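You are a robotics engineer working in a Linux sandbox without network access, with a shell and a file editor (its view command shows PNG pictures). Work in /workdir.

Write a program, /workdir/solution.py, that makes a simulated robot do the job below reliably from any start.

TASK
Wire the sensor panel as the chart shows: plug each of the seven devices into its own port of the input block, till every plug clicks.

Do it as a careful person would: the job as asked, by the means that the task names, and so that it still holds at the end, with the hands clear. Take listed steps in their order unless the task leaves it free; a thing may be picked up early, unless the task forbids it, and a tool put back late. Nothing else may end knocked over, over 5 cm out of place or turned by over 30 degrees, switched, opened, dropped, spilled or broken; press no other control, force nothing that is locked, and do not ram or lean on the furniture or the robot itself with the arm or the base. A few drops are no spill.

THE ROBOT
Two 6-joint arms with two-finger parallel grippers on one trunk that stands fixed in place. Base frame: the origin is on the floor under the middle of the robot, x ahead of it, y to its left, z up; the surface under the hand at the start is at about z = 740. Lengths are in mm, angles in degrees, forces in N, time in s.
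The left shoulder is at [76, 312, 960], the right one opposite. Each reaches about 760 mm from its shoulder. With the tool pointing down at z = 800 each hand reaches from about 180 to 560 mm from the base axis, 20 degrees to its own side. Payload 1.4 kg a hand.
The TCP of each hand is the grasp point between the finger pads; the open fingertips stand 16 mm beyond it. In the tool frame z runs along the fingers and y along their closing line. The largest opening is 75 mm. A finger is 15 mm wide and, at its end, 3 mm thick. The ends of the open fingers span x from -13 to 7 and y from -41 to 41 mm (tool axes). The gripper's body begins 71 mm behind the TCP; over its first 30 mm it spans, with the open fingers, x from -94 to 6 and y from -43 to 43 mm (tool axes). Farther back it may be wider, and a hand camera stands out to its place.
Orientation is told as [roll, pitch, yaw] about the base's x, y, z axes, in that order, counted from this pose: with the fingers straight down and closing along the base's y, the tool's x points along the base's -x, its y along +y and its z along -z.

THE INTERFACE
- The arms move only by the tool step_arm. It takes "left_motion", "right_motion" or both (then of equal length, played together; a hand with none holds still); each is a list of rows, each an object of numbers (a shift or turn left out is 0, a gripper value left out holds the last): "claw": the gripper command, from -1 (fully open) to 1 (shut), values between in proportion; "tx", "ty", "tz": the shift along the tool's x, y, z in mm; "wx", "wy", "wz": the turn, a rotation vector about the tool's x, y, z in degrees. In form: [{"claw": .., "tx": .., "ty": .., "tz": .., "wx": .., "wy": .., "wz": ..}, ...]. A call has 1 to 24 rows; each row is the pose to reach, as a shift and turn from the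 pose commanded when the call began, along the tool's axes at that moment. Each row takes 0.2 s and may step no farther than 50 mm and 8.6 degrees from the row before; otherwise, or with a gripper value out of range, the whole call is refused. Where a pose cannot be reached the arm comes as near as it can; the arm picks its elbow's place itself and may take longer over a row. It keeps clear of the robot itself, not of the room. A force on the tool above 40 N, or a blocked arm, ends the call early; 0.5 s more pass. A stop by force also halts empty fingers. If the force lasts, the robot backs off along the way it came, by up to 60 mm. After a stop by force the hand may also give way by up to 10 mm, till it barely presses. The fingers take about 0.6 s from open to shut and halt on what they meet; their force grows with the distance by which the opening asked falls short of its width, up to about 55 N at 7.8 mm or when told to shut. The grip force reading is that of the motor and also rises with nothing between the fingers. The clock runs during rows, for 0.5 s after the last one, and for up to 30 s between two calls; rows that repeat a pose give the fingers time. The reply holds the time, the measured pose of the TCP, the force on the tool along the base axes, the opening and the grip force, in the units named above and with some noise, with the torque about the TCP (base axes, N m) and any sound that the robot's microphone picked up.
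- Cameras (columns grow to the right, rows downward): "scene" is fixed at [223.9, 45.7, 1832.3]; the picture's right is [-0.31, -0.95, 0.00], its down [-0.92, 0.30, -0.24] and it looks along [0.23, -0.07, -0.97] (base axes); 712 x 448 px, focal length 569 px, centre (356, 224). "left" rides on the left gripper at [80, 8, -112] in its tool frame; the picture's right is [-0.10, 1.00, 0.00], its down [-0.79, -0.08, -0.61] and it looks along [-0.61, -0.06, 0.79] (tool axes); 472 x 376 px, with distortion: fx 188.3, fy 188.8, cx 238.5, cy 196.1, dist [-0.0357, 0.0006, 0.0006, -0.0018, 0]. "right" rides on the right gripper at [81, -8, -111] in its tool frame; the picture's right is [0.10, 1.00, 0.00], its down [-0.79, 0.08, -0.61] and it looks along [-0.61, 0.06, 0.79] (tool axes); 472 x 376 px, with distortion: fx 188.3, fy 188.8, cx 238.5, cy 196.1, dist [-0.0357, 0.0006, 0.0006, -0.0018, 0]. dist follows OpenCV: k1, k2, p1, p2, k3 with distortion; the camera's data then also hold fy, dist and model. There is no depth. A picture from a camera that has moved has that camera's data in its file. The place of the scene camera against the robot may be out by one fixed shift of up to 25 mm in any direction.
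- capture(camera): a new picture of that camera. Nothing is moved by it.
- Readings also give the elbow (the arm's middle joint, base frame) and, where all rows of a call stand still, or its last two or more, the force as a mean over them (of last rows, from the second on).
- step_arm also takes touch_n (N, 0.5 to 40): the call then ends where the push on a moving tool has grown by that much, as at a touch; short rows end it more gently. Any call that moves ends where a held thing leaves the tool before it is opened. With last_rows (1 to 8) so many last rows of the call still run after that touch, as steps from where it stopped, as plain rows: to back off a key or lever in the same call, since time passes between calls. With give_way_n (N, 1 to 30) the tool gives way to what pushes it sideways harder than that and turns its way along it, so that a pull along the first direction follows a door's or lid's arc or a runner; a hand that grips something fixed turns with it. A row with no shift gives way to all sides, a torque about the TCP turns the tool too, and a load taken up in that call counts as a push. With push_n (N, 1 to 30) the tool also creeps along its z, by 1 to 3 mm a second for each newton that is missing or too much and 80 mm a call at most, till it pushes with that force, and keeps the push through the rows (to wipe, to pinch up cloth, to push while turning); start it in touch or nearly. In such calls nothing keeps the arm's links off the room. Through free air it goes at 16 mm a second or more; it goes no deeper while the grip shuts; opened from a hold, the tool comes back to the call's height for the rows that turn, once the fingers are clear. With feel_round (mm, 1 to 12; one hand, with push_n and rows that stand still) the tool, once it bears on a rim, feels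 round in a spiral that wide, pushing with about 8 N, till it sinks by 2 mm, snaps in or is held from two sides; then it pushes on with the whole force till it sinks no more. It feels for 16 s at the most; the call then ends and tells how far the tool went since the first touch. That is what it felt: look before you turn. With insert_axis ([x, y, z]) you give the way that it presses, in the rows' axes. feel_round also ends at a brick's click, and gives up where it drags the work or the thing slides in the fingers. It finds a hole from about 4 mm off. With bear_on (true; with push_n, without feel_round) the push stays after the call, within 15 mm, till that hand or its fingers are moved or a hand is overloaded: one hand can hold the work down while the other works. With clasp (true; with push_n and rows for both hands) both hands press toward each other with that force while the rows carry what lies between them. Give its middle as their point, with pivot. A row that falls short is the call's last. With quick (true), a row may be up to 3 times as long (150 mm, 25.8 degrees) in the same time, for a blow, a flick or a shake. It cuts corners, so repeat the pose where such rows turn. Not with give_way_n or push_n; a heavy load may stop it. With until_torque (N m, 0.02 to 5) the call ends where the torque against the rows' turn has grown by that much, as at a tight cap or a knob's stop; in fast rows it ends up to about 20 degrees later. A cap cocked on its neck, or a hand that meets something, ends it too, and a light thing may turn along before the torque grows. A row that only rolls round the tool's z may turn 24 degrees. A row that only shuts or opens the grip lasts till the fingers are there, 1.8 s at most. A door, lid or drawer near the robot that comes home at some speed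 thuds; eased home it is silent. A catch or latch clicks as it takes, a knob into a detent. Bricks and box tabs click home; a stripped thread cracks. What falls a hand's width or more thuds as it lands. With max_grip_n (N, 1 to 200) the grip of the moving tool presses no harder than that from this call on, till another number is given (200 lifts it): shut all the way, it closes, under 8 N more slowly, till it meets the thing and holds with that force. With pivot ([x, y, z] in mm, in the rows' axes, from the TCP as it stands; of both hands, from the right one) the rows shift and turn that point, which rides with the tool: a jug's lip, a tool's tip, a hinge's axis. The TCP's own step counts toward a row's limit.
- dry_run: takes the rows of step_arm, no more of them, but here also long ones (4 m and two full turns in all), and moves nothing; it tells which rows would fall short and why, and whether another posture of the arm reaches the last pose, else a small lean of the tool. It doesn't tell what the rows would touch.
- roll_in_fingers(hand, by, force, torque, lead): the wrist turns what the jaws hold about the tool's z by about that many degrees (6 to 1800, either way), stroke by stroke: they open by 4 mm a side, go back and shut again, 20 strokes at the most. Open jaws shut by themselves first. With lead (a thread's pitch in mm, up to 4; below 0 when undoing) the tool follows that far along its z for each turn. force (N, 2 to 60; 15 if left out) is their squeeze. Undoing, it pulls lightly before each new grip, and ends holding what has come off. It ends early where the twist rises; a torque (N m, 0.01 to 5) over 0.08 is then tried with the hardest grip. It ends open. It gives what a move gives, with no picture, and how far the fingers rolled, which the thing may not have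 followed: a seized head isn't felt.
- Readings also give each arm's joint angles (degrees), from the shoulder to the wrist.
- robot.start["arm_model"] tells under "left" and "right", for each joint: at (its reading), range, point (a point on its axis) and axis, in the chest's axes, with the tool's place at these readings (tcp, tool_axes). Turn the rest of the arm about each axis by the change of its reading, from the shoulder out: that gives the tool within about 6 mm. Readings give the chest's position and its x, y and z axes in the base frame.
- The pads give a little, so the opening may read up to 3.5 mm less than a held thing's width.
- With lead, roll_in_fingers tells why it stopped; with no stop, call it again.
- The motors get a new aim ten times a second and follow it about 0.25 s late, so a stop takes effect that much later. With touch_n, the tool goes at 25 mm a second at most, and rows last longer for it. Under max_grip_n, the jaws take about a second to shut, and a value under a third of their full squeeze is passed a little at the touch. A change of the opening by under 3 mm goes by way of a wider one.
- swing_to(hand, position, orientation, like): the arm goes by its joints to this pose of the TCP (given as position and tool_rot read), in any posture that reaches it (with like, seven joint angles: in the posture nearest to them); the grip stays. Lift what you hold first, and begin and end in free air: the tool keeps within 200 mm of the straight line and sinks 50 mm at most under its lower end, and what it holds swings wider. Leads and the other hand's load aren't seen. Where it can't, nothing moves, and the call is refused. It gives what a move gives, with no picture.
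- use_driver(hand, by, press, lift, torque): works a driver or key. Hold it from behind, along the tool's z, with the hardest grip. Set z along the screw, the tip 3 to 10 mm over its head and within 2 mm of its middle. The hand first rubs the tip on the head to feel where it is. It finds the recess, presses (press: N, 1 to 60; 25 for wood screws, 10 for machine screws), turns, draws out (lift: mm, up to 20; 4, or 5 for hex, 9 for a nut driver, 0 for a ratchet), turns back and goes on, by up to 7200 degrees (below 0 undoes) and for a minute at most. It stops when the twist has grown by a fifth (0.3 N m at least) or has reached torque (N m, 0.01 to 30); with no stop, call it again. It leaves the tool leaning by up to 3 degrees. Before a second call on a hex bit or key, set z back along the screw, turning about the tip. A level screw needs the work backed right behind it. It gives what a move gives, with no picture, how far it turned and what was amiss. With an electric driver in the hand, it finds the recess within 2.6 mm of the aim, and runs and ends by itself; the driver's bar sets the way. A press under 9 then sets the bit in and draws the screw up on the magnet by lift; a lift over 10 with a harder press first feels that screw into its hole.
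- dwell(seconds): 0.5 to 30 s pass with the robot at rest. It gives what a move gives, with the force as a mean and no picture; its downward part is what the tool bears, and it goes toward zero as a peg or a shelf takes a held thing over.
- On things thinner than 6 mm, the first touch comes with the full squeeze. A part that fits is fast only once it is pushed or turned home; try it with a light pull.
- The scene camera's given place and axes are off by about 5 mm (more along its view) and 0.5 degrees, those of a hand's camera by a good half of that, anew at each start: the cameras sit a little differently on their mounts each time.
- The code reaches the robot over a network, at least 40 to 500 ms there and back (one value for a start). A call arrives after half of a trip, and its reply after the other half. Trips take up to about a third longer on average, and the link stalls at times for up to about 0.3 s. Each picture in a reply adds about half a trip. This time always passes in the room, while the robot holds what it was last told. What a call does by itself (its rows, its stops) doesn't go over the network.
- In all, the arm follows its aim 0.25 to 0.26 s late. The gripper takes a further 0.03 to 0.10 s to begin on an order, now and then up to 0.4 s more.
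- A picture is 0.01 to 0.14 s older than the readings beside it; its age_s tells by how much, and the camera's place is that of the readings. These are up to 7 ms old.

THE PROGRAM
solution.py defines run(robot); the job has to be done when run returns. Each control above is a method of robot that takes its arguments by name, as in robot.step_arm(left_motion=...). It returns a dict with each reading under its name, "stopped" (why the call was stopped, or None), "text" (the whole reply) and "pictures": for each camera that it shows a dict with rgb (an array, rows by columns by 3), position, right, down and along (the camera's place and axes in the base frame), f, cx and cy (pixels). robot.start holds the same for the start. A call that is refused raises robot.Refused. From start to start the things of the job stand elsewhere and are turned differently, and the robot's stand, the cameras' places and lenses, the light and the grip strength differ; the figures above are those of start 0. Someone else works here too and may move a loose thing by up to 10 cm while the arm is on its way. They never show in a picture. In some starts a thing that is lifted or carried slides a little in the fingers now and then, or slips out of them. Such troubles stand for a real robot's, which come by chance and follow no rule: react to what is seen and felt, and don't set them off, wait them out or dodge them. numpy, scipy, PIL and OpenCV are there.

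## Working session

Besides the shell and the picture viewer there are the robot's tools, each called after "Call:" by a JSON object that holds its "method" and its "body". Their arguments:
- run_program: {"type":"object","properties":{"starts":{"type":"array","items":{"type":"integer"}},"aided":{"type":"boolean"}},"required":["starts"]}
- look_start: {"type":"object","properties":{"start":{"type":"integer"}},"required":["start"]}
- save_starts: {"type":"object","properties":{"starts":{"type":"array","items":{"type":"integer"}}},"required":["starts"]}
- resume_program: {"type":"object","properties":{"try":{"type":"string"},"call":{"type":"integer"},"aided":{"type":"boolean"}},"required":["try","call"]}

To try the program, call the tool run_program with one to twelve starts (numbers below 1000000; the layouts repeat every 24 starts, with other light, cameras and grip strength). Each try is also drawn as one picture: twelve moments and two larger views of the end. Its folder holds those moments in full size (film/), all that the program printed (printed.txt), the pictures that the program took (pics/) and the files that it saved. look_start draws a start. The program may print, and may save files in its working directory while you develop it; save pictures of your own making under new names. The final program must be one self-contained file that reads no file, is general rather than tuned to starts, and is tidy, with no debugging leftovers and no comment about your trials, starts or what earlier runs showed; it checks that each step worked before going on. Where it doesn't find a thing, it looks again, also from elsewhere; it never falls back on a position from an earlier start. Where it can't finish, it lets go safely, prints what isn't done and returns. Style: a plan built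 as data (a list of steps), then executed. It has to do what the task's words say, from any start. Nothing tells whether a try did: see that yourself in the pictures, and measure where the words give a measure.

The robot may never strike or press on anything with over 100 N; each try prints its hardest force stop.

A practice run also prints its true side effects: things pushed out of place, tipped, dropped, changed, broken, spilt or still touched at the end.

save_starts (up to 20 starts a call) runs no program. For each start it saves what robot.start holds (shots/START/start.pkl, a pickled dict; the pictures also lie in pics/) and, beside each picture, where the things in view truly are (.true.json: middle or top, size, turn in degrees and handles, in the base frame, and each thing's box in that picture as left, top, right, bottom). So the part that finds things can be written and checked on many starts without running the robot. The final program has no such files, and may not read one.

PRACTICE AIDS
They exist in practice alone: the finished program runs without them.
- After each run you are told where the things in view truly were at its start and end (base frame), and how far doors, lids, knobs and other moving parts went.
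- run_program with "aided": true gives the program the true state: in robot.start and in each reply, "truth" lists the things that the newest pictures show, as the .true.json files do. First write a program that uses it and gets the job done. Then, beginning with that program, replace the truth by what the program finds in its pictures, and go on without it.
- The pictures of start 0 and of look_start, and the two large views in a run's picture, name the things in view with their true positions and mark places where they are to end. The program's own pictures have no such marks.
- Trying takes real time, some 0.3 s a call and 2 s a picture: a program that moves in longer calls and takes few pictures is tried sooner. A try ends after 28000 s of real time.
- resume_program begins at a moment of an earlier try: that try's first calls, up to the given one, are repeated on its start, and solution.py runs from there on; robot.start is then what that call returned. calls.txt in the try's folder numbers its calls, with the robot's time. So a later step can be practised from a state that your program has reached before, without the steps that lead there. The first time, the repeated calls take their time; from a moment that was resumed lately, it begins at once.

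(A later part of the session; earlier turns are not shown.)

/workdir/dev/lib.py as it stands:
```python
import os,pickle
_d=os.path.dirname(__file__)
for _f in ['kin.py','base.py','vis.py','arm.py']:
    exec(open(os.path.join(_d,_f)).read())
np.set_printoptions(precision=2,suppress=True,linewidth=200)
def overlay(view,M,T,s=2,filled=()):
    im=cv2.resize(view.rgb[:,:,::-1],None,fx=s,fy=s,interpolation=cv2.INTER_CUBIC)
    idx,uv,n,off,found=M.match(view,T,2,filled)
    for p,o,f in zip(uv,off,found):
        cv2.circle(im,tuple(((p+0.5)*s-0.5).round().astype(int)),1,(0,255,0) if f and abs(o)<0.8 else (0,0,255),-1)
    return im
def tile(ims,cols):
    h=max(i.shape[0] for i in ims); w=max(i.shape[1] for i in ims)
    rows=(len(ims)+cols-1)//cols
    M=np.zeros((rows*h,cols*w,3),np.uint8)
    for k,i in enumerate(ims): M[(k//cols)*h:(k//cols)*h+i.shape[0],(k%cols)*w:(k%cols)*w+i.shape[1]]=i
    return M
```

```bash
cd /workdir; cat dev/kin.py dev/base.py
```

```text
import math
import numpy as np
import cv2
from scipy.spatial.transform import Rotation

DOWN_POSE = np.diag([-1.0, 1.0, -1.0])


def unit(v):
    v = np.asarray(v, float)
    return v / np.linalg.norm(v)


def rot(axis, deg):
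    return cv2.Rodrigues(unit(axis) * math.radians(deg))[0]


def rotvec(R):
    return Rotation.from_matrix(R).as_rotvec()


def pose(R, p):
    T = np.eye(4)
    T[:3, :3] = R
    T[:3, 3] = p
    return T


def inv(T):
    return pose(T[:3, :3].T, -T[:3, :3].T @ T[:3, 3])


def rpy_to_axes(rpy):
    return Rotation.from_euler('xyz', rpy, degrees=True).as_matrix() @ DOWN_POSE


def axes_to_rpy(R):
    return Rotation.from_matrix(R @ DOWN_POSE).as_euler('xyz', degrees=True)


class Chain:
    JOINTS = [0, 1, 3, 4, 5, 6]

    def __init__(self, start, side):
        m = start['arm_model'][side]
        chest = np.array(start['chest position'])
        self.at = np.array(m['at'])[self.JOINTS]
        self.lo, self.hi = np.array(m['range'])[self.JOINTS].T
        self.point = np.array(m['point'])[self.JOINTS] + chest
        self.axis = np.array([unit(m['axis'][j]) for j in self.JOINTS])
        u, _, vt = np.linalg.svd(np.array(m['tool_axes']).T)
        self.tool = pose(u @ vt, np.array(m['tcp']) + chest)

    def forward(self, q):
        R, p = np.eye(3), np.zeros(3)
        points, axes = [], []
        for a, c, d in zip(self.axis, self.point, np.radians(q - self.at)):
            points.append(R @ c + p)
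            axes.append(R @ a)
            Rj = cv2.Rodrigues(a * d)[0]
            p = p + R @ (c - Rj @ c)
            R = R @ Rj
        return pose(R, p) @ self.tool, np.array(points), np.array(axes)

    def solve(self, T, q0, margin=3.0, steps=40):
        q = np.array(q0, float)
        for _ in range(steps):
            F, points, axes = self.forward(q)
            e = np.r_[T[:3, 3] - F[:3, 3], 200 * cv2.Rodrigues(T[:3, :3] @ F[:3, :3].T)[0].ravel()]
            if np.linalg.norm(e) < 0.2:
                break
            J = np.vstack([np.cross(axes, F[:3, 3] - points).T, 200 * axes.T])
            dq = np.degrees(np.linalg.solve(J.T @ J + 30 * np.eye(6), J.T @ e))
            q = np.clip(q + dq / max(1, np.abs(dq).max() / 25), self.lo + margin, self.hi - margin)
        return q, np.linalg.norm(e)

import pickle, time

def tool_axes(yaw, tilt, roll=0.0):
    return rot([0, 0, 1], yaw) @ rot([1, 0, 0], roll) @ rot([0, 1, 0], -tilt) @ DOWN_POSE


def row_of(T0, T, claw=None):
    D = inv(T0) @ T
    w = np.degrees(rotvec(D[:3, :3]))
    row = dict(zip(('tx', 'ty', 'tz', 'wx', 'wy', 'wz'), (round(float(v), 3) for v in np.r_[D[:3, 3], w])))
    if claw is not None:
        row['claw'] = float(claw)
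    return row


def between(A, B, s):
    w = rotvec(B[:3, :3] @ A[:3, :3].T)
    return pose(cv2.Rodrigues(w * s)[0] @ A[:3, :3], A[:3, 3] + s * (B[:3, 3] - A[:3, 3]))


def apart(A, B):
    return np.linalg.norm(A[:3, 3] - B[:3, 3]), np.degrees(np.linalg.norm(rotvec(B[:3, :3] @ A[:3, :3].T)))


class Rig:
    def __init__(self, robot):
        self.robot = robot
        self.last = dict(robot.start)
        self.log = []
        self.n = 0
        self.chain = {s: Chain(robot.start, s) for s in ('left', 'right')} if 'arm_model' in robot.start else None
        self.cmd = {s: self.read(s) for s in ('left', 'right')}

    def call(self, name, **kw):
        t0 = time.time()
        r = getattr(self.robot, name)(**kw)
        self.n += 1
        self.last.update({k: v for k, v in r.items()})
        self.log.append((name, kw, r))
        print(f'#{self.n} {name} real {time.time()-t0:.1f}s t={r.get("t")} stopped={r.get("stopped")} pics={list(r.get("pictures") or [])}')
        return r

    def read(self, side):
        return pose(rpy_to_axes(self.last[side + '_tool_rot']), self.last[side + '_position'])

    def show(self, side):
        L = self.last
        print('   ', side, L[side + '_position'], L[side + '_tool_rot'], 'F', L[side + '_ft_force'], 'gap', L[side + '_finger_gap'], L[side + '_grasp_force'], 'q', L[side + '_joint angles'])

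    def move(self, side, T, claw=None, mm=35, deg=7, hold=1, **kw):
        A = self.cmd[side]
        d, a = apart(A, T)
        n = max(1, math.ceil(max(d / mm, a / deg)))
        path = [between(A, T, (i + 1) / n) for i in range(n)] + [T] * hold
        while path:
            part, path = path[:24], path[24:]
            r = self.call('step_arm', **{side + '_motion': [row_of(A, P, claw) for P in part]}, **kw)
            A = self.cmd[side] = part[-1]
            self.log[-1] += (side, A)
            extra = [l for l in r['text'].split('\n') if not l.startswith(('left_', 'right_', 'chest', 't:', 'left joints', 'right joints'))]
            if extra:
                print('   !!', extra)
            if r['stopped']:
                break
        self.show(side)
        return r

    def save(self):
        pickle.dump((self.robot.start, self.log), open('log.pkl', 'wb'))


class Replay:
    """Feeds the logged replies for the first n calls, then goes live."""
    def __init__(self, robot, path, n):
        self.live = robot
        self.start, self.logged = pickle.load(open(path, 'rb'))
        self.n, self.i = n, 0
        self.Refused = getattr(robot, 'Refused', Exception)

    def __getattr__(self, name):
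        def f(**kw):
            self.i += 1
            if self.i <= self.n:
                assert self.logged[self.i - 1][0] == name, (self.i, name)
                return self.logged[self.i - 1][2]
            return getattr(self.live, name)(**kw)
        return f
```

```bash
cd /workdir; cat dev/vis.py dev/arm.py
```

```text
class View:
    """A picture, with the place of its camera (camera axes: right, down, along)."""

    def __init__(self, pic):
        self.rgb = np.asarray(pic['rgb'])[:, :, :3]
        self.h, self.w = self.rgb.shape[:2]
        self.K = np.array([[pic['f'], 0, pic['cx']], [0, pic.get('fy', pic['f']), pic['cy']], [0, 0, 1.0]])
        self.dist = np.array(pic.get('dist', [0] * 5), float)
        u, _, vt = np.linalg.svd(np.array([pic['right'], pic['down'], pic['along']], float).T)
        self.told = pose(u @ vt, pic['position'])
        self.T = self.told.copy()
        self.blind = np.zeros((self.h, self.w), bool)
        r, g, b = np.moveaxis(self.rgb.astype(np.float32), 2, 0)
        total = r + g + b + 40
        self.channel = {
            'light': np.log(total) * 0.5,
            'yellow': (0.5 * (r + g) - b) / total * 2,
            'green': (g - r) / total * 3,
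        }

    def project(self, P, T=None):
        T = self.T if T is None else T
        Q = (np.asarray(P, float) - T[:3, 3]) @ T[:3, :3]
        z = np.maximum(Q[..., 2], 1.0)
        x, y = np.clip(Q[..., 0] / z, -2.5, 2.5), np.clip(Q[..., 1] / z, -2.5, 2.5)
        k1, k2, p1, p2, _ = self.dist
        r2 = np.minimum(x * x + y * y, 6.0)
        g = 1 + k1 * r2 + k2 * r2 * r2
        x, y = x * g + 2 * p1 * x * y + p2 * (r2 + 2 * x * x), y * g + p1 * (r2 + 2 * y * y) + 2 * p2 * x * y
        return np.stack([self.K[0, 0] * x + self.K[0, 2], self.K[1, 1] * y + self.K[1, 2]], -1)

    def rays(self, uv):
        n = cv2.undistortPoints(np.array(uv, float).reshape(-1, 1, 2), self.K, self.dist).reshape(-1, 2)
        return np.c_[n, np.ones(len(n))] @ self.T[:3, :3].T

    def on_level(self, uv, z):
        r = self.rays(uv)
        return self.T[:3, 3] + r * ((z - self.T[2, 3]) / r[:, 2])[:, None]

    def shows(self, uv, border=2):
        u, v = np.round(uv[..., 0]).astype(int), np.round(uv[..., 1]).astype(int)
        inside = (u >= border) & (u < self.w - border) & (v >= border) & (v < self.h - border)
        return inside & ~self.blind[np.clip(v, 0, self.h - 1), np.clip(u, 0, self.w - 1)]


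def sample(image, uv):
    flat = uv.reshape(-1, 2).astype(np.float32)
    n = len(flat)
    flat = np.concatenate([flat, np.zeros((-n % 512, 2), np.float32)]).reshape(-1, 512, 2)
    out = cv2.remap(image, flat, None, cv2.INTER_LINEAR, borderMode=cv2.BORDER_REPLICATE)
    return out.reshape((-1,) + image.shape[2:])[:n].reshape(uv.shape[:-1] + image.shape[2:])


def nudged(T, d):
    """T shifted by d[:3] (mm) and turned about its own origin by d[3:] (radians), in the outer axes."""
    return pose(cv2.Rodrigues(np.asarray(d[3:], float))[0] @ T[:3, :3], T[:3, 3] + d[:3])


PAR = dict(plx=104.6, ply=184.5, plz=4, bx=95.2, by=51.5, bz=25.8, dx=14.9, dy0=113, dy1=181.5, dz=26, lx=8.3, ly0=141, ly1=181,
           sz=31.6, sy=21, sd=127.9, ry=4.2, rg=5.05, rb=5.9, scx=96, scy=90, scz=4.0, scr=3.35, capz=36.6, capr=9.1)
DEVICES = {'NETWORK': (72, 1, 'green'), 'BIN A': (24, 1, 'yellow'), 'BIN B': (-24, 1, 'yellow'), 'BIN C': (-72, 1, 'yellow'),
           'SUPPLY': (72, -1, 'black'), 'NEST': (24, -1, 'yellow'), 'VACUUM': (-24, -1, 'yellow')}
PORTS = {'NET': (72, 1, 'green'), '1': (24, 1, 'yellow'), '3': (-24, 1, 'yellow'), '5': (-72, 1, 'yellow'),
         '24 V': (72, -1, 'black'), '2': (24, -1, 'yellow'), '6': (-72, -1, 'yellow')}
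TINT = {'yellow': ('yellow', 1), 'green': ('green', 1), 'black': ('light', -1)}


class PanelModel:
    def __init__(self, p=PAR):
        self.rows, self.boxes, self.sockets = [], [], {}
        self.add_box([-p['plx'], -p['ply'], 0], [p['plx'], p['ply'], p['plz']], 'yellow', 1, 5)
        self.add_box([-p['bx'], -p['by'], p['plz']], [p['bx'], p['by'], p['bz']], 'light', 0, 5)
        radius = {'yellow': p['ry'], 'green': p['rg'], 'black': p['rb']}
        for name, (x, s, colour) in DEVICES.items():
            channel, sign = TINT[colour]
            y0, y1 = sorted([s * p['dy0'], s * p['dy1']])
            self.add_box([x - p['dx'], y0, p['plz']], [x + p['dx'], y1, p['dz']], channel, sign, 4)
            y0, y1 = sorted([s * p['ly0'], s * p['ly1']])
            for a, b, out in [((x - p['lx'], y0), (x - p['lx'], y1), (-1, 0, 0)), ((x + p['lx'], y0), (x + p['lx'], y1), (1, 0, 0))]:
                for t in np.linspace(0.1, 0.9, 8):
                    self.add(np.r_[np.array(a) + t * np.subtract(b, a), p['dz'] + 0.2], (0, 1, 0), out, channel, -sign)
            self.sockets[name] = np.array([x, s * p['sd'], p['sz']])
            self.add_disc(self.sockets[name], radius[colour], name)
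        for name, (x, s, colour) in PORTS.items():
            self.sockets[name] = np.array([x, s * p['sy'], p['sz']])
            self.add_disc(self.sockets[name], radius[colour], name)
        self.add_disc([-24, -p['sy'], p['capz']], p['capr'])
        for sx in (-1, 1):
            for sy in (-1, 1):
                self.add_disc([sx * p['scx'], sy * p['scy'], p['scz']], p['scr'])
        (self.point, self.along, self.out, self.face1, self.face2,
         self.channel, self.sign, self.socket) = (np.array(c) for c in zip(*self.rows))

    def add(self, point, along, out, channel, sign, faces=((0, 0, 1), (0, 0, -1)), socket=''):
        self.rows.append((point, along, out, *faces, channel, sign, socket))

    def add_box(self, lo, hi, channel, sign, count):
        lo, hi, eye = np.array(lo, float), np.array(hi, float), np.eye(3)
        self.boxes.append((lo, hi))
        for i in range(3):
            j, k = (i + 1) % 3, (i + 2) % 3
            n = round((hi[i] - lo[i]) / count)
            for sj in (-1, 1):
                for sk in (-1, 1):
                    for t in (np.arange(1, n) / n if n > 1 else []):
                        point = (lo + hi) / 2 + (hi - lo) * ((t - 0.5) * eye[i] + sj / 2 * eye[j] + sk / 2 * eye[k])
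                        self.add(point, eye[i], sj * eye[j] + sk * eye[k], channel, sign, (sj * eye[j], sk * eye[k]))

    def add_disc(self, centre, radius, socket=''):
        for a in np.arange(12) * np.pi / 6:
            out = np.array([np.cos(a), np.sin(a), 0])
            self.add(centre + radius * out, (-out[1], out[0], 0), out, 'light', -1, socket=socket)

    def hides(self, eye, points):
        ray = eye - points
        ray = np.where(np.abs(ray) < 1e-6, 1e-6, ray)
        hidden = np.zeros(len(points), bool)
        for lo, hi in self.boxes:
            a, b = (lo + 0.3 - points) / ray, (hi - 0.3 - points) / ray
            enter, leave = np.minimum(a, b).max(1), np.maximum(a, b).min(1)
            hidden |= (enter < leave) & (leave > 0) & (enter < 1)
        return hidden

    def match(self, view, T, reach, filled=()):
        """Model edge points that the view shows, their normals in the picture, and how far off along these they are seen."""
        ray = T[:3, 3] - self.point
        ray /= np.linalg.norm(ray, axis=1)[:, None]
        f1, f2 = (ray * self.face1).sum(1), (ray * self.face2).sum(1)
        use = np.where(self.sign == 0, np.maximum(f1, f2) > 0.05, (f1 * f2 < 0) & (np.maximum(f1, f2) > 0.2))
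        uv = view.project(self.point, T)
        use &= view.shows(uv) & (ray @ T[:3, 2] < -0.3) & ~np.isin(self.socket, list(filled))
        use[use] = ~self.hides(T[:3, 3], self.point[use])
        idx, uv = np.flatnonzero(use), uv[use]
        if len(idx) == 0:
            return idx, uv, uv, np.zeros(0), np.zeros(0, bool)
        tangent = view.project(self.point[idx] + 0.5 * self.along[idx], T) - uv
        normal = tangent[:, ::-1] * [1, -1] / (np.linalg.norm(tangent, axis=1)[:, None] + 1e-9)
        normal *= np.sign(((view.project(self.point[idx] + 0.5 * self.out[idx], T) - uv) * normal).sum(1))[:, None]
        steps = np.arange(-reach - 1.5, reach + 1.6, 0.5)
        spots = uv[:, None] + normal[:, None] * steps[:, None]
        profile = np.zeros(spots.shape[:2], np.float32)
        for name, image in view.channel.items():
            rows = self.channel[idx] == name
            if rows.any():
                profile[rows] = sample(image, spots[rows])
        drop = profile[:, :-4] - profile[:, 4:]
        sign = self.sign[idx][:, None]
        drop = np.where(sign == 0, np.abs(drop), drop * sign)
        peak = (drop[:, 1:-1] >= drop[:, :-2]) & (drop[:, 1:-1] > drop[:, 2:]) & (drop[:, 1:-1] > 0.045)
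        score = peak * np.sqrt(np.abs(drop[:, 1:-1])) * (1 - 0.5 * (steps[3:-3] / reach) ** 2)
        k = score.argmax(1)
        i = np.arange(len(idx))
        a, b, c = drop[i, k], drop[i, k + 1], drop[i, k + 2]
        offset = steps[k + 3] + 0.25 * (a - c) / np.minimum(a - 2 * b + c, -1e-6)
        found = (score[i, k] > 0) & view.shows(spots[i, k + 3])
        return idx, uv, normal, offset, found

    def track(self, view, T, reaches, filled=(), spread=(10.0, 0.05)):
        """Camera pose in the panel's frame that lays the model's edges on the picture's; share of edges met; information."""
        start, prior = T, np.repeat(spread, 3) ** -2.0
        for reach in reaches:
            idx, uv, normal, offset, found = self.match(view, T, reach, filled)
            if found.sum() < 25:
                return start, 0.0, np.zeros((6, 6))
            P, n, seen = self.point[idx[found]], normal[found], (uv + normal * offset[:, None])[found]
            for _ in range(3):
                now = view.project(P, T)
                r = ((seen - now) * n).sum(1)
                J = np.stack([((view.project(P, nudged(T, d)) - now) * n).sum(1) for d in np.eye(6) * 1e-4], 1) * 1e4
                w = 1 / (1 + (r / max(0.4, 0.25 * reach)) ** 2) ** 2 * 0.5
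                info = J.T @ (J * w[:, None])
                moved = np.r_[T[:3, 3] - start[:3, 3], rotvec(T[:3, :3] @ start[:3, :3].T)]
                T = nudged(T, np.linalg.solve(info + np.diag(prior), J.T @ (w * r) - prior * moved))
        return T, float((np.abs(r) < 0.8).sum() / len(idx)), info

    def shift_search(self, view, T, reach, filled=()):
        """Turns the camera so that the model's edges, moved as one by up to `reach` pixels, meet most of the picture's."""
        idx, uv, normal, _, _ = self.match(view, T, 1, filled)
        if len(idx) < 25:
            return T
        grid = np.arange(-reach, reach + 1, 1.5)
        shifts = np.stack(np.meshgrid(grid, grid), -1).reshape(-1, 2)
        score = np.zeros(len(shifts))
        for name, image in view.channel.items():
            rows = (self.channel[idx] == name) & (self.sign[idx] != 0)
            if rows.any():
                smooth = cv2.GaussianBlur(image, (0, 0), 1.8)
                slope = np.dstack([cv2.Sobel(smooth, cv2.CV_32F, 1, 0), cv2.Sobel(smooth, cv2.CV_32F, 0, 1)]) / 8
                slope[view.blind] = 0
                g = sample(slope, uv[rows][None] + shifts[:, None])
                score += np.tanh(-(g * normal[rows]).sum(-1) * self.sign[idx][rows] / 0.03).sum(1)
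        best = shifts[score.argmax()]
        seen = np.array([unit(r) for r in cv2.undistortPoints((uv + best).reshape(-1, 1, 2), view.K, view.dist).reshape(-1, 2) @ np.eye(2, 3) + [0, 0, 1]])
        known = self.point[idx] - T[:3, 3]
        known /= np.linalg.norm(known, axis=1)[:, None]
        return pose(Rotation.align_vectors(known, seen)[0].as_matrix(), T[:3, 3])


FRICTION_BAND = np.array([0.35, 1.3, 1.0, 0.95, 0.95, 0.9])     # degrees by which each joint trails its aim
LINK_MASS = np.array([1.5, 1.0, 0.45, 0.35, 0.8])


def claw_for(gap):
    return float(np.clip(1 - 2 * gap / 75, -1, 1))


class Arm:
    """One arm: its readings, its aim, and a model of where its camera truly is, in the panel's frame."""

    SPREAD = np.r_[[8.0] * 3, [0.01] * 3, np.radians([1, 1.5, 1.5, 3, 3, 3]), np.radians([0.01, 0.15, 0.3, 0.8, 0.8, 0.01]),
                   np.radians([0.15] * 6), [2.5] * 3, [0.006] * 3]

    def __init__(self, link, side):
        self.link, self.side = link, side
        start = link.robot.start
        self.chain = Chain(start, side)
        self.q = self.chain.at.copy()
        self.slack = np.zeros(6)
        self.aim = self.reading()
        self.q = self.chain.solve(self.aim, self.q, 0)[0]
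        self.mount = inv(self.aim) @ View(start['pictures'][side]).told
        self.fingers = self.mount.copy()
        self.base = np.eye(4)
        self.x = np.zeros(30)
        self.sightings = []
        self.drift = np.zeros(6)

    def reading(self):
        last = self.link.last
        return pose(rpy_to_axes(last[self.side + '_tool_rot']), last[self.side + '_position'])

    def load(self, q):
        F, P, A = self.chain.forward(q)
        centres = np.array([(P[1] + P[2]) / 2, (P[2] + P[3]) / 2, (P[3] + P[4]) / 2, P[4], 0.7 * P[5] + 0.3 * F[:3, 3]])
        lever = centres[None] - P[:, None]
        arm = lever[..., 0] * A[:, None, 1] - lever[..., 1] * A[:, None, 0]
        return (arm * np.triu(np.ones((6, 5)), -1)) @ LINK_MASS * 9.81e-3

    def camera(self, q, slack, jacobian=False):
        x, load = self.x, self.load(q)
        F, P, A = self.chain.forward(q + np.degrees(x[6:12] + x[12:18] * load + x[18:24] * slack))
        B = self.base @ nudged(np.eye(4), x[:6])
        C = B @ F @ self.mount @ nudged(np.eye(4), x[24:])
        if not jacobian:
            return C
        P, A, p, R = P @ B[:3, :3].T + B[:3, 3], A @ B[:3, :3].T, C[:3, 3], C[:3, :3]
        joints = np.vstack([np.cross(A, p - P).T, A.T])
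        S, zero = self.base[:3, :3], np.zeros((3, 3))
        return C, np.hstack([np.block([[S, np.cross(S.T, p - B[:3, 3]).T], [zero, S]]), joints, joints * load,
                             joints * slack, np.block([[R, zero], [zero, R]])])

    def learn(self, q, T, info):
        cov = np.linalg.inv(info + 1e-6 * np.eye(6)) * 0.4 + np.diag([0.5] * 3 + [0.003] * 3) ** 2
        self.sightings.append((q, self.slack.copy(), T, np.linalg.inv(cov)))
        for _ in range(2):
            H = np.diag(self.SPREAD ** -2.0)
            g = -H @ self.x
            for q, slack, T, W in self.sightings[-60:]:
                C, J = self.camera(q, slack, True)
                e = gap_between(C, T)
                W = W / (1 + e @ W @ e / 25)
                H, g = H + J.T @ W @ J, g + J.T @ W @ e
            self.x = self.x + np.linalg.solve(H, g)

    def tool(self, q=None, slack=None):
        q, slack = (self.q, self.slack) if q is None else (q, np.zeros(6) if slack is None else slack)
        return nudged(self.camera(q, slack), self.drift) @ inv(self.fingers)

    def joints_for(self, T, q0=None, margin=3.0):
        """Joint readings that put the fingers at T, and by how much they miss it."""
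        q = self.q if q0 is None else q0
        for _ in range(3):
            q, miss = self.chain.solve(self.chain.forward(q)[0] @ inv(self.tool(q)) @ T, q, margin)
        return q, miss

    def refresh(self):
        self.q = self.chain.solve(self.reading(), np.array(self.link.last[self.side + '_joint angles'])[Chain.JOINTS], 0)[0]
        self.slack = np.clip((self.chain.solve(self.aim, self.q, 0)[0] - self.q) / 0.5, -1, 1)

    def send(self, aims, claw=None, **options):
        while aims:
            part, aims = aims[:24], aims[24:]
            reply = self.link.call('step_arm', **{self.side + '_motion': [row_of(self.aim, A, claw) for A in part]}, **options)
            self.aim = part[-1]
            cut = bool(reply['stopped']) or 'out of reach' in reply['text']
            if cut:
                self.aim = self.reading()
            self.refresh()
            if cut:
                break
        return reply

    def follow(self, joints, claw=None, mm=30, deg=6, hold=1, **options):
        """Moves through the joint waypoints; each joint's aim leads by its friction band."""
        aims, before, last = [], self.q, self.aim
        for q in joints:
            step = q - before
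            d, a = apart(self.chain.forward(before)[0], self.chain.forward(q)[0])
            n = max(1, math.ceil(max(d / mm, a / deg, np.abs(step).max() / (1.3 * deg))))
            for s in np.arange(1, n + 1) / n:
                goal = before + s * step + FRICTION_BAND * np.clip(step / 0.15, -1, 1)
                A = self.chain.forward(np.clip(goal, self.chain.lo + 0.7, self.chain.hi - 0.7))[0]
                d, a = apart(last, A)
                parts = math.ceil(max(d / 48, a / 8.3, 1e-6))
                aims += [between(last, A, (i + 1) / parts) for i in range(parts)]
                last = A
            before = q
        return self.send(aims + [last] * hold, claw, **options)

    def line(self, T, **options):
        start, q, joints = self.tool(), self.q, []
        d, a = apart(start, T)
        n = max(1, math.ceil(max(d / 25, a / 12)))
        for s in np.arange(1, n + 1) / n:
            q, miss = self.joints_for(between(start, T, s), q)
            joints.append(q)
        if miss > 1:
            print('   miss', round(miss, 1))
        return self.follow(joints, **options)

    def grip(self, gap, rows=3, **options):
        return self.send([self.aim] * rows, claw_for(gap), **options)


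def gap_between(A, B):
    return np.r_[B[:3, 3] - A[:3, 3], rotvec(B[:3, :3] @ A[:3, :3].T)]


class Link:
    def __init__(self, robot):
        self.robot = robot
        self.last = dict(robot.start)
        self.log = []
        self.out = open('trace.txt', 'w')

    def say(self, *a):
        print(*a, file=self.out, flush=True)

    def call(self, name, **kw):
        r = getattr(self.robot, name)(**kw)
        self.last.update(r)
        self.log.append((name, kw, r))
        if name != 'capture':
            side = 'left' if 'left_motion' in kw else 'right'
            extra = [l for l in r['text'].split('\n') if not l.startswith(('left_', 'right_', 'chest', 't:', 'left joints', 'right joints'))]
            self.say(f'#{len(self.log)} {name} {side} t={r.get("t")}', r[side + '_position'], r[side + '_tool_rot'], 'F', r[side + '_ft_force'], 'gap', r[side + '_finger_gap'], r[side + '_grasp_force'],
                     {k: v for k, v in kw.items() if 'motion' not in k} or '', r['stopped'] or '', extra or '')
        return r

    def save(self):
        pickle.dump((self.robot.start, self.log), open('log.pkl', 'wb'))


FINGER_MASK = np.zeros((376, 472), np.uint8)
cv2.fillPoly(FINGER_MASK, [np.array([[186, 160], [90, 256], [120, 376], [350, 376], [395, 262], [288, 155], [281, 165], [288, 255], [194, 255], [193, 168]])], 1)
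PANEL = PanelModel()
np.set_printoptions(precision=2, suppress=True, linewidth=200)


def look(arm, learn=True, filled=()):
    view = View(arm.link.call('capture', camera=arm.side)['pictures'][arm.side])
    view.blind = FINGER_MASK > 0
    q = arm.chain.solve(view.told @ inv(arm.mount), arm.q, 0)[0]
    arm.q = q
    T0 = arm.camera(q, arm.slack)
    n = len(arm.sightings)
    T = PANEL.shift_search(view, T0, 40 if n == 0 else 15, filled) if n < 5 else T0
    T, share, info = PANEL.track(view, T, [10, 8, 8, 6, 5, 4, 3, 2, 2] if n < 5 else [6, 5, 4, 3, 2, 2], filled, (10, 0.05) if n < 5 else (3, 0.015))
    arm.drift = np.zeros(6)
    if share > 0.5:
        if learn:
            arm.learn(q, T, info)
        arm.drift = gap_between(arm.camera(q, arm.slack), T)
    view.T = nudged(arm.camera(q, arm.slack), arm.drift)
    e = gap_between(T0, T)
    X = arm.tool()
    arm.link.say(f'#{len(arm.link.log)} look {arm.side} share {share:.2f} surprise', e[:3], np.degrees(e[3:]), 'tool', X[:3, 3], axes_to_rpy(X[:3, :3]))
    arm.link.log[-1] += (view.T,)
    return view
```

```bash
cd /workdir; cat dev/exp3.py dev/exp4.py dev/exp5.py dev/lib.py
```

```text
def setup(robot):
    link = Link(robot)
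    L, R = Arm(link, 'left'), Arm(link, 'right')
    PT = pose(rot([0, 0, 1], -0.2), [474, 33.5, 740])
    L.base = R.base = inv(PT)
    for yaw, tilt, p in [(30, 0, [-80, 120, 170]), (0, 30, [-20, 60, 130]), (-30, 40, [20, 0, 130]), (20, 50, [0, 100, 120]), (60, -10, [-30, 0, 130]), (90, -25, [-20, 80, 110]), (100, -25, [20, 200, 90])]:
        L.line(pose(tool_axes(yaw, tilt), p)); look(L)
    for yaw, tilt, p in [(0, 0, [-100, -200, 170]), (0, 30, [-20, -100, 130]), (40, 30, [0, -100, 130]), (70, 25, [-20, -150, 150])]:
        R.line(pose(tool_axes(yaw, tilt), p)); look(R)
    link.say(L.x[:3], np.degrees(L.x[6:12]), L.x[24:27], R.x[:3], np.degrees(R.x[6:12]), R.x[24:27])
    return link, L, R, PT

def run(robot):
    link, L, R, PT = setup(robot)
    try:
        c = (inv(PT) @ [524, 288, 748, 1])[:3]
        yaw = 99.2
        a = rot([0, 0, 1], yaw - 90) @ [0, -1, 0]
        Rg = tool_axes(yaw, -30)
        corner = c + a * (26.5 - 19) + [0, 0, 0.5]
        G = pose(Rg, corner - Rg @ [7, 0, 16])
        up = lambda T, h: pose(T[:3, :3], T[:3, 3] + [0, 0, h])
        L.line(up(G, 35), claw=claw_for(34)); look(L)
        L.line(up(G, 12), mm=8); look(L)
        L.line(G, mm=4); look(L)
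        L.grip(0, 5); look(L)
        L.line(up(G, 40), mm=15); look(L); link.call('capture', camera='scene')
        s = PANEL.sockets['1']
        Ri = tool_axes(-20, 60)
        I = pose(Ri, s + [0, 0, 19] - Ri @ [7, 0, 16])
        L.line(pose(tool_axes(60, 0), [20, 200, 110])); look(L); link.call('capture', camera='scene')
        L.line(up(I, 40)); look(L); look(R); link.call('capture', camera='scene')
        L.line(up(I, 15), mm=8); look(L); look(R)
    finally:
        link.save()

def setup(robot):
    link = Link(robot)
    L, R = Arm(link, 'left'), Arm(link, 'right')
    PT = pose(rot([0, 0, 1], -0.2), [474, 33.5, 740])
    L.base = R.base = inv(PT)
    for yaw, tilt, p in [(30, 0, [-80, 120, 170]), (0, 30, [-20, 60, 130]), (-30, 40, [20, 0, 130]), (20, 50, [0, 100, 120]), (60, -10, [-30, 0, 130]), (90, -25, [-20, 80, 110]), (100, -25, [20, 200, 90])]:
        L.line(pose(tool_axes(yaw, tilt), p)); look(L)
    for yaw, tilt, p in [(0, 0, [-100, -200, 170]), (0, 30, [-20, -100, 130]), (40, 30, [0, -100, 130]), (70, 25, [-20, -150, 150])]:
        R.line(pose(tool_axes(yaw, tilt), p)); look(R)
    link.say(L.x[:3], np.degrees(L.x[6:12]), L.x[24:27], R.x[:3], np.degrees(R.x[6:12]), R.x[24:27])
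    return link, L, R, PT

def run(robot):
    robot = Replay(robot, '/workdir/runs/006_start16/log.pkl', 43)
    link, L, R, PT = setup(robot)
    try:
        c = (inv(PT) @ [524, 288, 748, 1])[:3]
        yaw = 99.2
        a = rot([0, 0, 1], yaw - 90) @ [0, -1, 0]
        Rg = tool_axes(yaw, -30)
        corner = c + a * (26.5 - 19) + [0, 0, 0.5]
        G = pose(Rg, corner - Rg @ [7, 0, 16])
        up = lambda T, h: pose(T[:3, :3], T[:3, 3] + [0, 0, h])
        L.line(up(G, 35), claw=claw_for(34)); look(L)
        L.line(up(G, 12), mm=8); look(L)
        L.line(G, mm=4); look(L)
        L.grip(0, 5); look(L)
        L.line(up(G, 40), mm=15); look(L); link.call('capture', camera='scene')
        s = PANEL.sockets['1']
        Ri = tool_axes(-20, 60)
        I = pose(Ri, s + [0, 0, 19] - Ri @ [7, 0, 16])
        L.line(pose(tool_axes(60, 0), [20, 200, 110])); look(L); link.call('capture', camera='scene')
        L.line(up(I, 40)); look(L); look(R); link.call('capture', camera='scene')
        L.line(up(I, 15), mm=8); look(L); look(R)
        X = L.tool()
        nose = (inv(X) @ [26.5, 21, 38.8, 1])[:3]
        axis = X[:3, :3].T @ unit([26.5 - 30.5, 21 - 19.5, 38.8 - 94])
        link.say('nose', nose, 'axis', axis)
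        Ri = Rotation.align_vectors([[0, 0, -1]], [X[:3, :3] @ axis])[0].as_matrix() @ X[:3, :3]
        I = pose(Ri, s - Ri @ nose)
        L.line(up(I, 4), mm=4); look(L); look(R)
        L.line(up(I, 3), mm=4); look(L); look(R)
        r = L.send([L.aim] * 3, push_n=20, feel_round=4, insert_axis=[float(v) for v in axis])
        link.say(r['text'])
        look(L); look(R)
        L.grip(30, 4); look(L); look(R)
        X = L.tool()
        L.line(pose(X[:3, :3], X[:3, 3] + [-35, 12, 15]), mm=8); look(L); look(R)
        L.line(pose(tool_axes(0, 20), [-110, 100, 130])); look(L); look(R)
        L.line(pose(tool_axes(90, -20), [0, 230, 130])); look(L); look(R); link.call('capture', camera='scene')
    finally:
        link.save()

def setup(robot):
    link = Link(robot)
    L, R = Arm(link, 'left'), Arm(link, 'right')
    PT = pose(rot([0, 0, 1], -0.2), [474, 33.5, 740])
    L.base = R.base = inv(PT)
    for yaw, tilt, p in [(30, 0, [-80, 120, 170]), (0, 30, [-20, 60, 130]), (-30, 40, [20, 0, 130]), (20, 50, [0, 100, 120]), (60, -10, [-30, 0, 130]), (90, -25, [-20, 80, 110]), (100, -25, [20, 200, 90])]:
        L.line(pose(tool_axes(yaw, tilt), p)); look(L)
    for yaw, tilt, p in [(0, 0, [-100, -200, 170]), (0, 30, [-20, -100, 130]), (40, 30, [0, -100, 130]), (70, 25, [-20, -150, 150])]:
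        R.line(pose(tool_axes(yaw, tilt), p)); look(R)
    link.say(L.x[:3], np.degrees(L.x[6:12]), L.x[24:27], R.x[:3], np.degrees(R.x[6:12]), R.x[24:27])
    return link, L, R, PT

def run(robot):
    robot = Replay(robot, '/workdir/runs/007_start16/log.pkl', 52)
    link, L, R, PT = setup(robot)
    try:
        c = (inv(PT) @ [524, 288, 748, 1])[:3]
        yaw = 99.2
        a = rot([0, 0, 1], yaw - 90) @ [0, -1, 0]
        Rg = tool_axes(yaw, -30)
        corner = c + a * (26.5 - 19) + [0, 0, 0.5]
        G = pose(Rg, corner - Rg @ [7, 0, 16])
        up = lambda T, h: pose(T[:3, :3], T[:3, 3] + [0, 0, h])
        L.line(up(G, 35), claw=claw_for(34)); look(L)
        L.line(up(G, 12), mm=8); look(L)
        L.line(G, mm=4); look(L)
        L.grip(0, 5); look(L)
        L.line(up(G, 40), mm=15); look(L); link.call('capture', camera='scene')
        s = PANEL.sockets['1']
        Ri = tool_axes(-20, 60)
        I = pose(Ri, s + [0, 0, 19] - Ri @ [7, 0, 16])
        L.line(pose(tool_axes(60, 0), [20, 200, 110])); look(L); link.call('capture', camera='scene')
        L.line(up(I, 40)); look(L); look(R); link.call('capture', camera='scene')
        L.line(up(I, 15), mm=8); look(L); look(R)
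        X = L.tool()
        nose = (inv(X) @ [26.5, 21, 38.8, 1])[:3]
        axis = X[:3, :3].T @ unit([26.5 - 30.5, 21 - 19.5, 38.8 - 94])
        link.say('nose', nose, 'axis', axis)
        Ri = Rotation.align_vectors([[0, 0, -1]], [X[:3, :3] @ axis])[0].as_matrix() @ X[:3, :3]
        I = pose(Ri, s - Ri @ nose)
        L.line(up(I, 4), mm=4); look(L); look(R)
        L.line(up(I, 3), mm=4); look(L); look(R)
        r = L.send([L.aim] * 3, push_n=20, feel_round=4, insert_axis=[float(v) for v in axis])
        link.say(r['text'])
        look(L); look(R)
        L.aim = L.reading(); L.refresh()
        def tip():
            X = L.tool(); return X[:3, :3] @ nose + X[:3, 3] - s, np.degrees(np.arcsin((X[:3, :3] @ axis)[:2]))
        def pull():
            for k in range(8):
                A = L.aim
                r = L.send([pose(rot(A[:3, 1], 1.0) @ A[:3, :3], A[:3, 3] + [0, 0, 6])] * 2)
                link.say('   tip', *tip())
                if tip()[0][2] > 3: return True
        link.say('   tip', *tip())
        if pull():
            look(L); look(R)
            for dx, dy, tilt, f in [(0, 0, 0, 8), (0, 0, -4, 12), (2.5, 0, -4, 15), (-2.5, 0, -4, 15), (0, 2.5, -4, 15), (4.5, 0, -4, 15), (-4.5, 0, -4, 15), (0, -4.5, -4, 15), (0, 0, -10, 15), (0, 0, -15, 15)]:
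                Rk = rot(Ri[:, 1], -tilt) @ Ri
                I = pose(Rk, s + [dx, dy, 0] - Rk @ nose)
                L.line(up(I, 10), mm=8); look(L); L.line(up(I, 3), mm=4); look(L)
                link.say('TRIAL', dx, dy, tilt, f, 'tip', *tip())
                r = L.send([L.aim] * 3, push_n=f, feel_round=5, insert_axis=[float(v) for v in -Rk[2]])
                link.say('   tip', *tip()); look(L); look(R)
                if not pull(): break
    finally:
        link.save()
import os,pickle
_d=os.path.dirname(__file__)
for _f in ['kin.py','base.py','vis.py','arm.py']:
    exec(open(os.path.join(_d,_f)).read())
np.set_printoptions(precision=2,suppress=True,linewidth=200)
def overlay(view,M,T,s=2,filled=()):
    im=cv2.resize(view.rgb[:,:,::-1],None,fx=s,fy=s,interpolation=cv2.INTER_CUBIC)
    idx,uv,n,off,found=M.match(view,T,2,filled)
    for p,o,f in zip(uv,off,found):
        cv2.circle(im,tuple(((p+0.5)*s-0.5).round().astype(int)),1,(0,255,0) if f and abs(o)<0.8 else (0,0,255),-1)
    return im
def tile(ims,cols):
    h=max(i.shape[0] for i in ims); w=max(i.shape[1] for i in ims)
    rows=(len(ims)+cols-1)//cols
    M=np.zeros((rows*h,cols*w,3),np.uint8)
    for k,i in enumerate(ims): M[(k//cols)*h:(k//cols)*h+i.shape[0],(k%cols)*w:(k%cols)*w+i.shape[1]]=i
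    return M
```

View /workdir/start0/pics/000_scene.png

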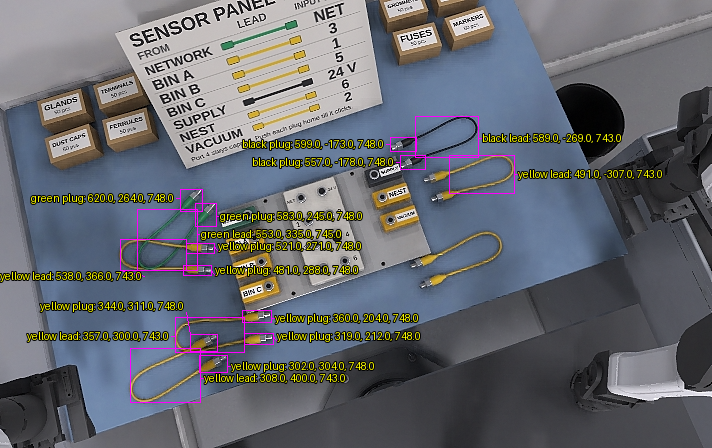

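```bash
cd /workdir; ls runs/007_start16 runs/007_start16/pics runs/005_start16/pics runs/005_start15/pics; cat dev/sheet.py dev/zoom.py; cat shots/16/*.true.json | head -c 3000; ls shots/16 shots/16/pics
```

```text
runs/005_start15/pics:
000_left.json
000_left.png
000_right.json
000_right.png
000_scene.json
000_scene.png
004_left.json
004_left.png
050_left.json
050_left.png
052_left.json
052_left.png
055_left.json
055_left.png
057_left.json
057_left.png
059_left.json
059_left.png
061_left.json
061_left.png
064_left.json
064_left.png
066_left.json
066_left.png
068_left.json
068_left.png
070_left.json
070_left.png
073_left.json
073_left.png
075_left.json
075_left.png
077_left.json
077_left.png
079_left.json
079_left.png
082_left.json
082_left.png
084_left.json
084_left.png
086_left.json
086_left.png
088_left.json
088_left.png
091_left.json
091_left.png
093_left.json
093_left.png
095_left.json
095_left.png
098_left.json
098_left.png
100_left.json
100_left.png
102_left.json
102_left.png
105_left.json
105_left.png
107_left.json
107_left.png
109_left.json
109_left.png
111_left.json
111_left.png

runs/005_start16/pics:
000_left.json
000_left.png
000_right.json
000_right.png
000_scene.json
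000_scene.png
004_left.json
004_left.png
051_left.json
051_left.png
053_left.json
053_left.png
056_left.json
056_left.png
058_left.json
058_left.png
061_left.json
061_left.png
063_left.json
063_left.png
065_left.json
065_left.png
068_left.json
068_left.png
070_left.json
070_left.png
072_left.json
072_left.png
075_left.json
075_left.png
077_left.json
077_left.png
079_left.json
079_left.png
082_left.json
082_left.png
084_left.json
084_left.png
087_left.json
087_left.png
089_left.json
089_left.png
091_left.json
091_left.png
094_left.json
094_left.png
096_left.json
096_left.png
098_left.json
098_left.png
101_left.json
101_left.png
103_left.json
103_left.png
105_left.json
105_left.png
108_left.json
108_left.png
110_left.json
110_left.png
112_left.json
112_left.png
115_left.json
115_left.png

runs/007_start16:
calls.txt
film
film.png
log.pkl
pics
printed.txt
solution.py
trace.txt

runs/007_start16/pics:
053_right.json
053_right.png
056_left.json
056_left.png
057_right.json
057_right.png
059_left.json
059_left.png
060_right.json
060_right.png
063_left.json
063_left.png
064_right.json
064_right.png
066_left.json
066_left.png
067_right.json
067_right.png
070_left.json
070_left.png
071_right.json
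071_right.png
073_left.json
073_left.png
074_right.json
074_right.png
077_left.json
077_left.png
078_right.json
078_right.png
080_scene.json
080_scene.png
import sys, cv2, numpy as np
# usage: sheet.py out scale cols files...
out,scale,cols=sys.argv[1],float(sys.argv[2]),int(sys.argv[3])
ims=[]
for f in sys.argv[4:]:
    im=cv2.imread(f); im=cv2.resize(im,None,fx=scale,fy=scale,interpolation=cv2.INTER_CUBIC if scale>1 else cv2.INTER_AREA)
    cv2.putText(im,f.split('/')[-1][:-4],(5,18),0,0.55,(0,0,255),2); ims.append(im)
h=max(i.shape[0] for i in ims); w=max(i.shape[1] for i in ims)
rows=(len(ims)+cols-1)//cols
M=np.zeros((rows*h,cols*w,3),np.uint8)
for k,i in enumerate(ims): M[(k//cols)*h:(k//cols)*h+i.shape[0],(k%cols)*w:(k%cols)*w+i.shape[1]]=i
cv2.imwrite(out,M)
import sys, cv2, numpy as np
# usage: zoom.py out file x0 y0 x1 y1 scale [more file x0 y0 x1 y1 scale]
def zoom(im,x0,y0,x1,y1,s,step=10):
    M=np.array([[s,0,-(x0-0.5)*s-0.5],[0,s,-(y0-0.5)*s-0.5]],float)
    z=cv2.warpAffine(im,M,(int((x1-x0)*s),int((y1-y0)*s)),flags=cv2.INTER_CUBIC)
    for x in range((x0//step+1)*step,x1,step):
        u=int((x-x0+0.5)*s); cv2.line(z,(u,0),(u,6),(0,0,255),1)
        if x%(2*step)==0: cv2.putText(z,str(x),(u-12,18),0,0.4,(0,0,255),1)
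    for y in range((y0//step+1)*step,y1,step):
        v=int((y-y0+0.5)*s); cv2.line(z,(0,v),(6,v),(0,0,255),1)
        if y%(2*step)==0: cv2.putText(z,str(y),(8,v+4),0,0.4,(0,0,255),1)
    return z
if __name__=='__main__':
    a=sys.argv[2:]; zs=[]
    while a:
        zs.append(zoom(cv2.imread(a[0]),*map(int,a[1:5]),float(a[5]))); a=a[6:]
    h=max(z.shape[0] for z in zs)
    cv2.imwrite(sys.argv[1],np.hstack([np.pad(z,((0,h-z.shape[0]),(0,4),(0,0))) for z in zs]))
shots/16:
pics
start.pkl

shots/16/pics:
000_left.json
000_left.png
000_left.true.json
000_right.json
000_right.png
000_right.true.json
000_scene.json
000_scene.png
000_scene.true.jsoncat: 'shots/16/*.true.json': No such file or directory
```

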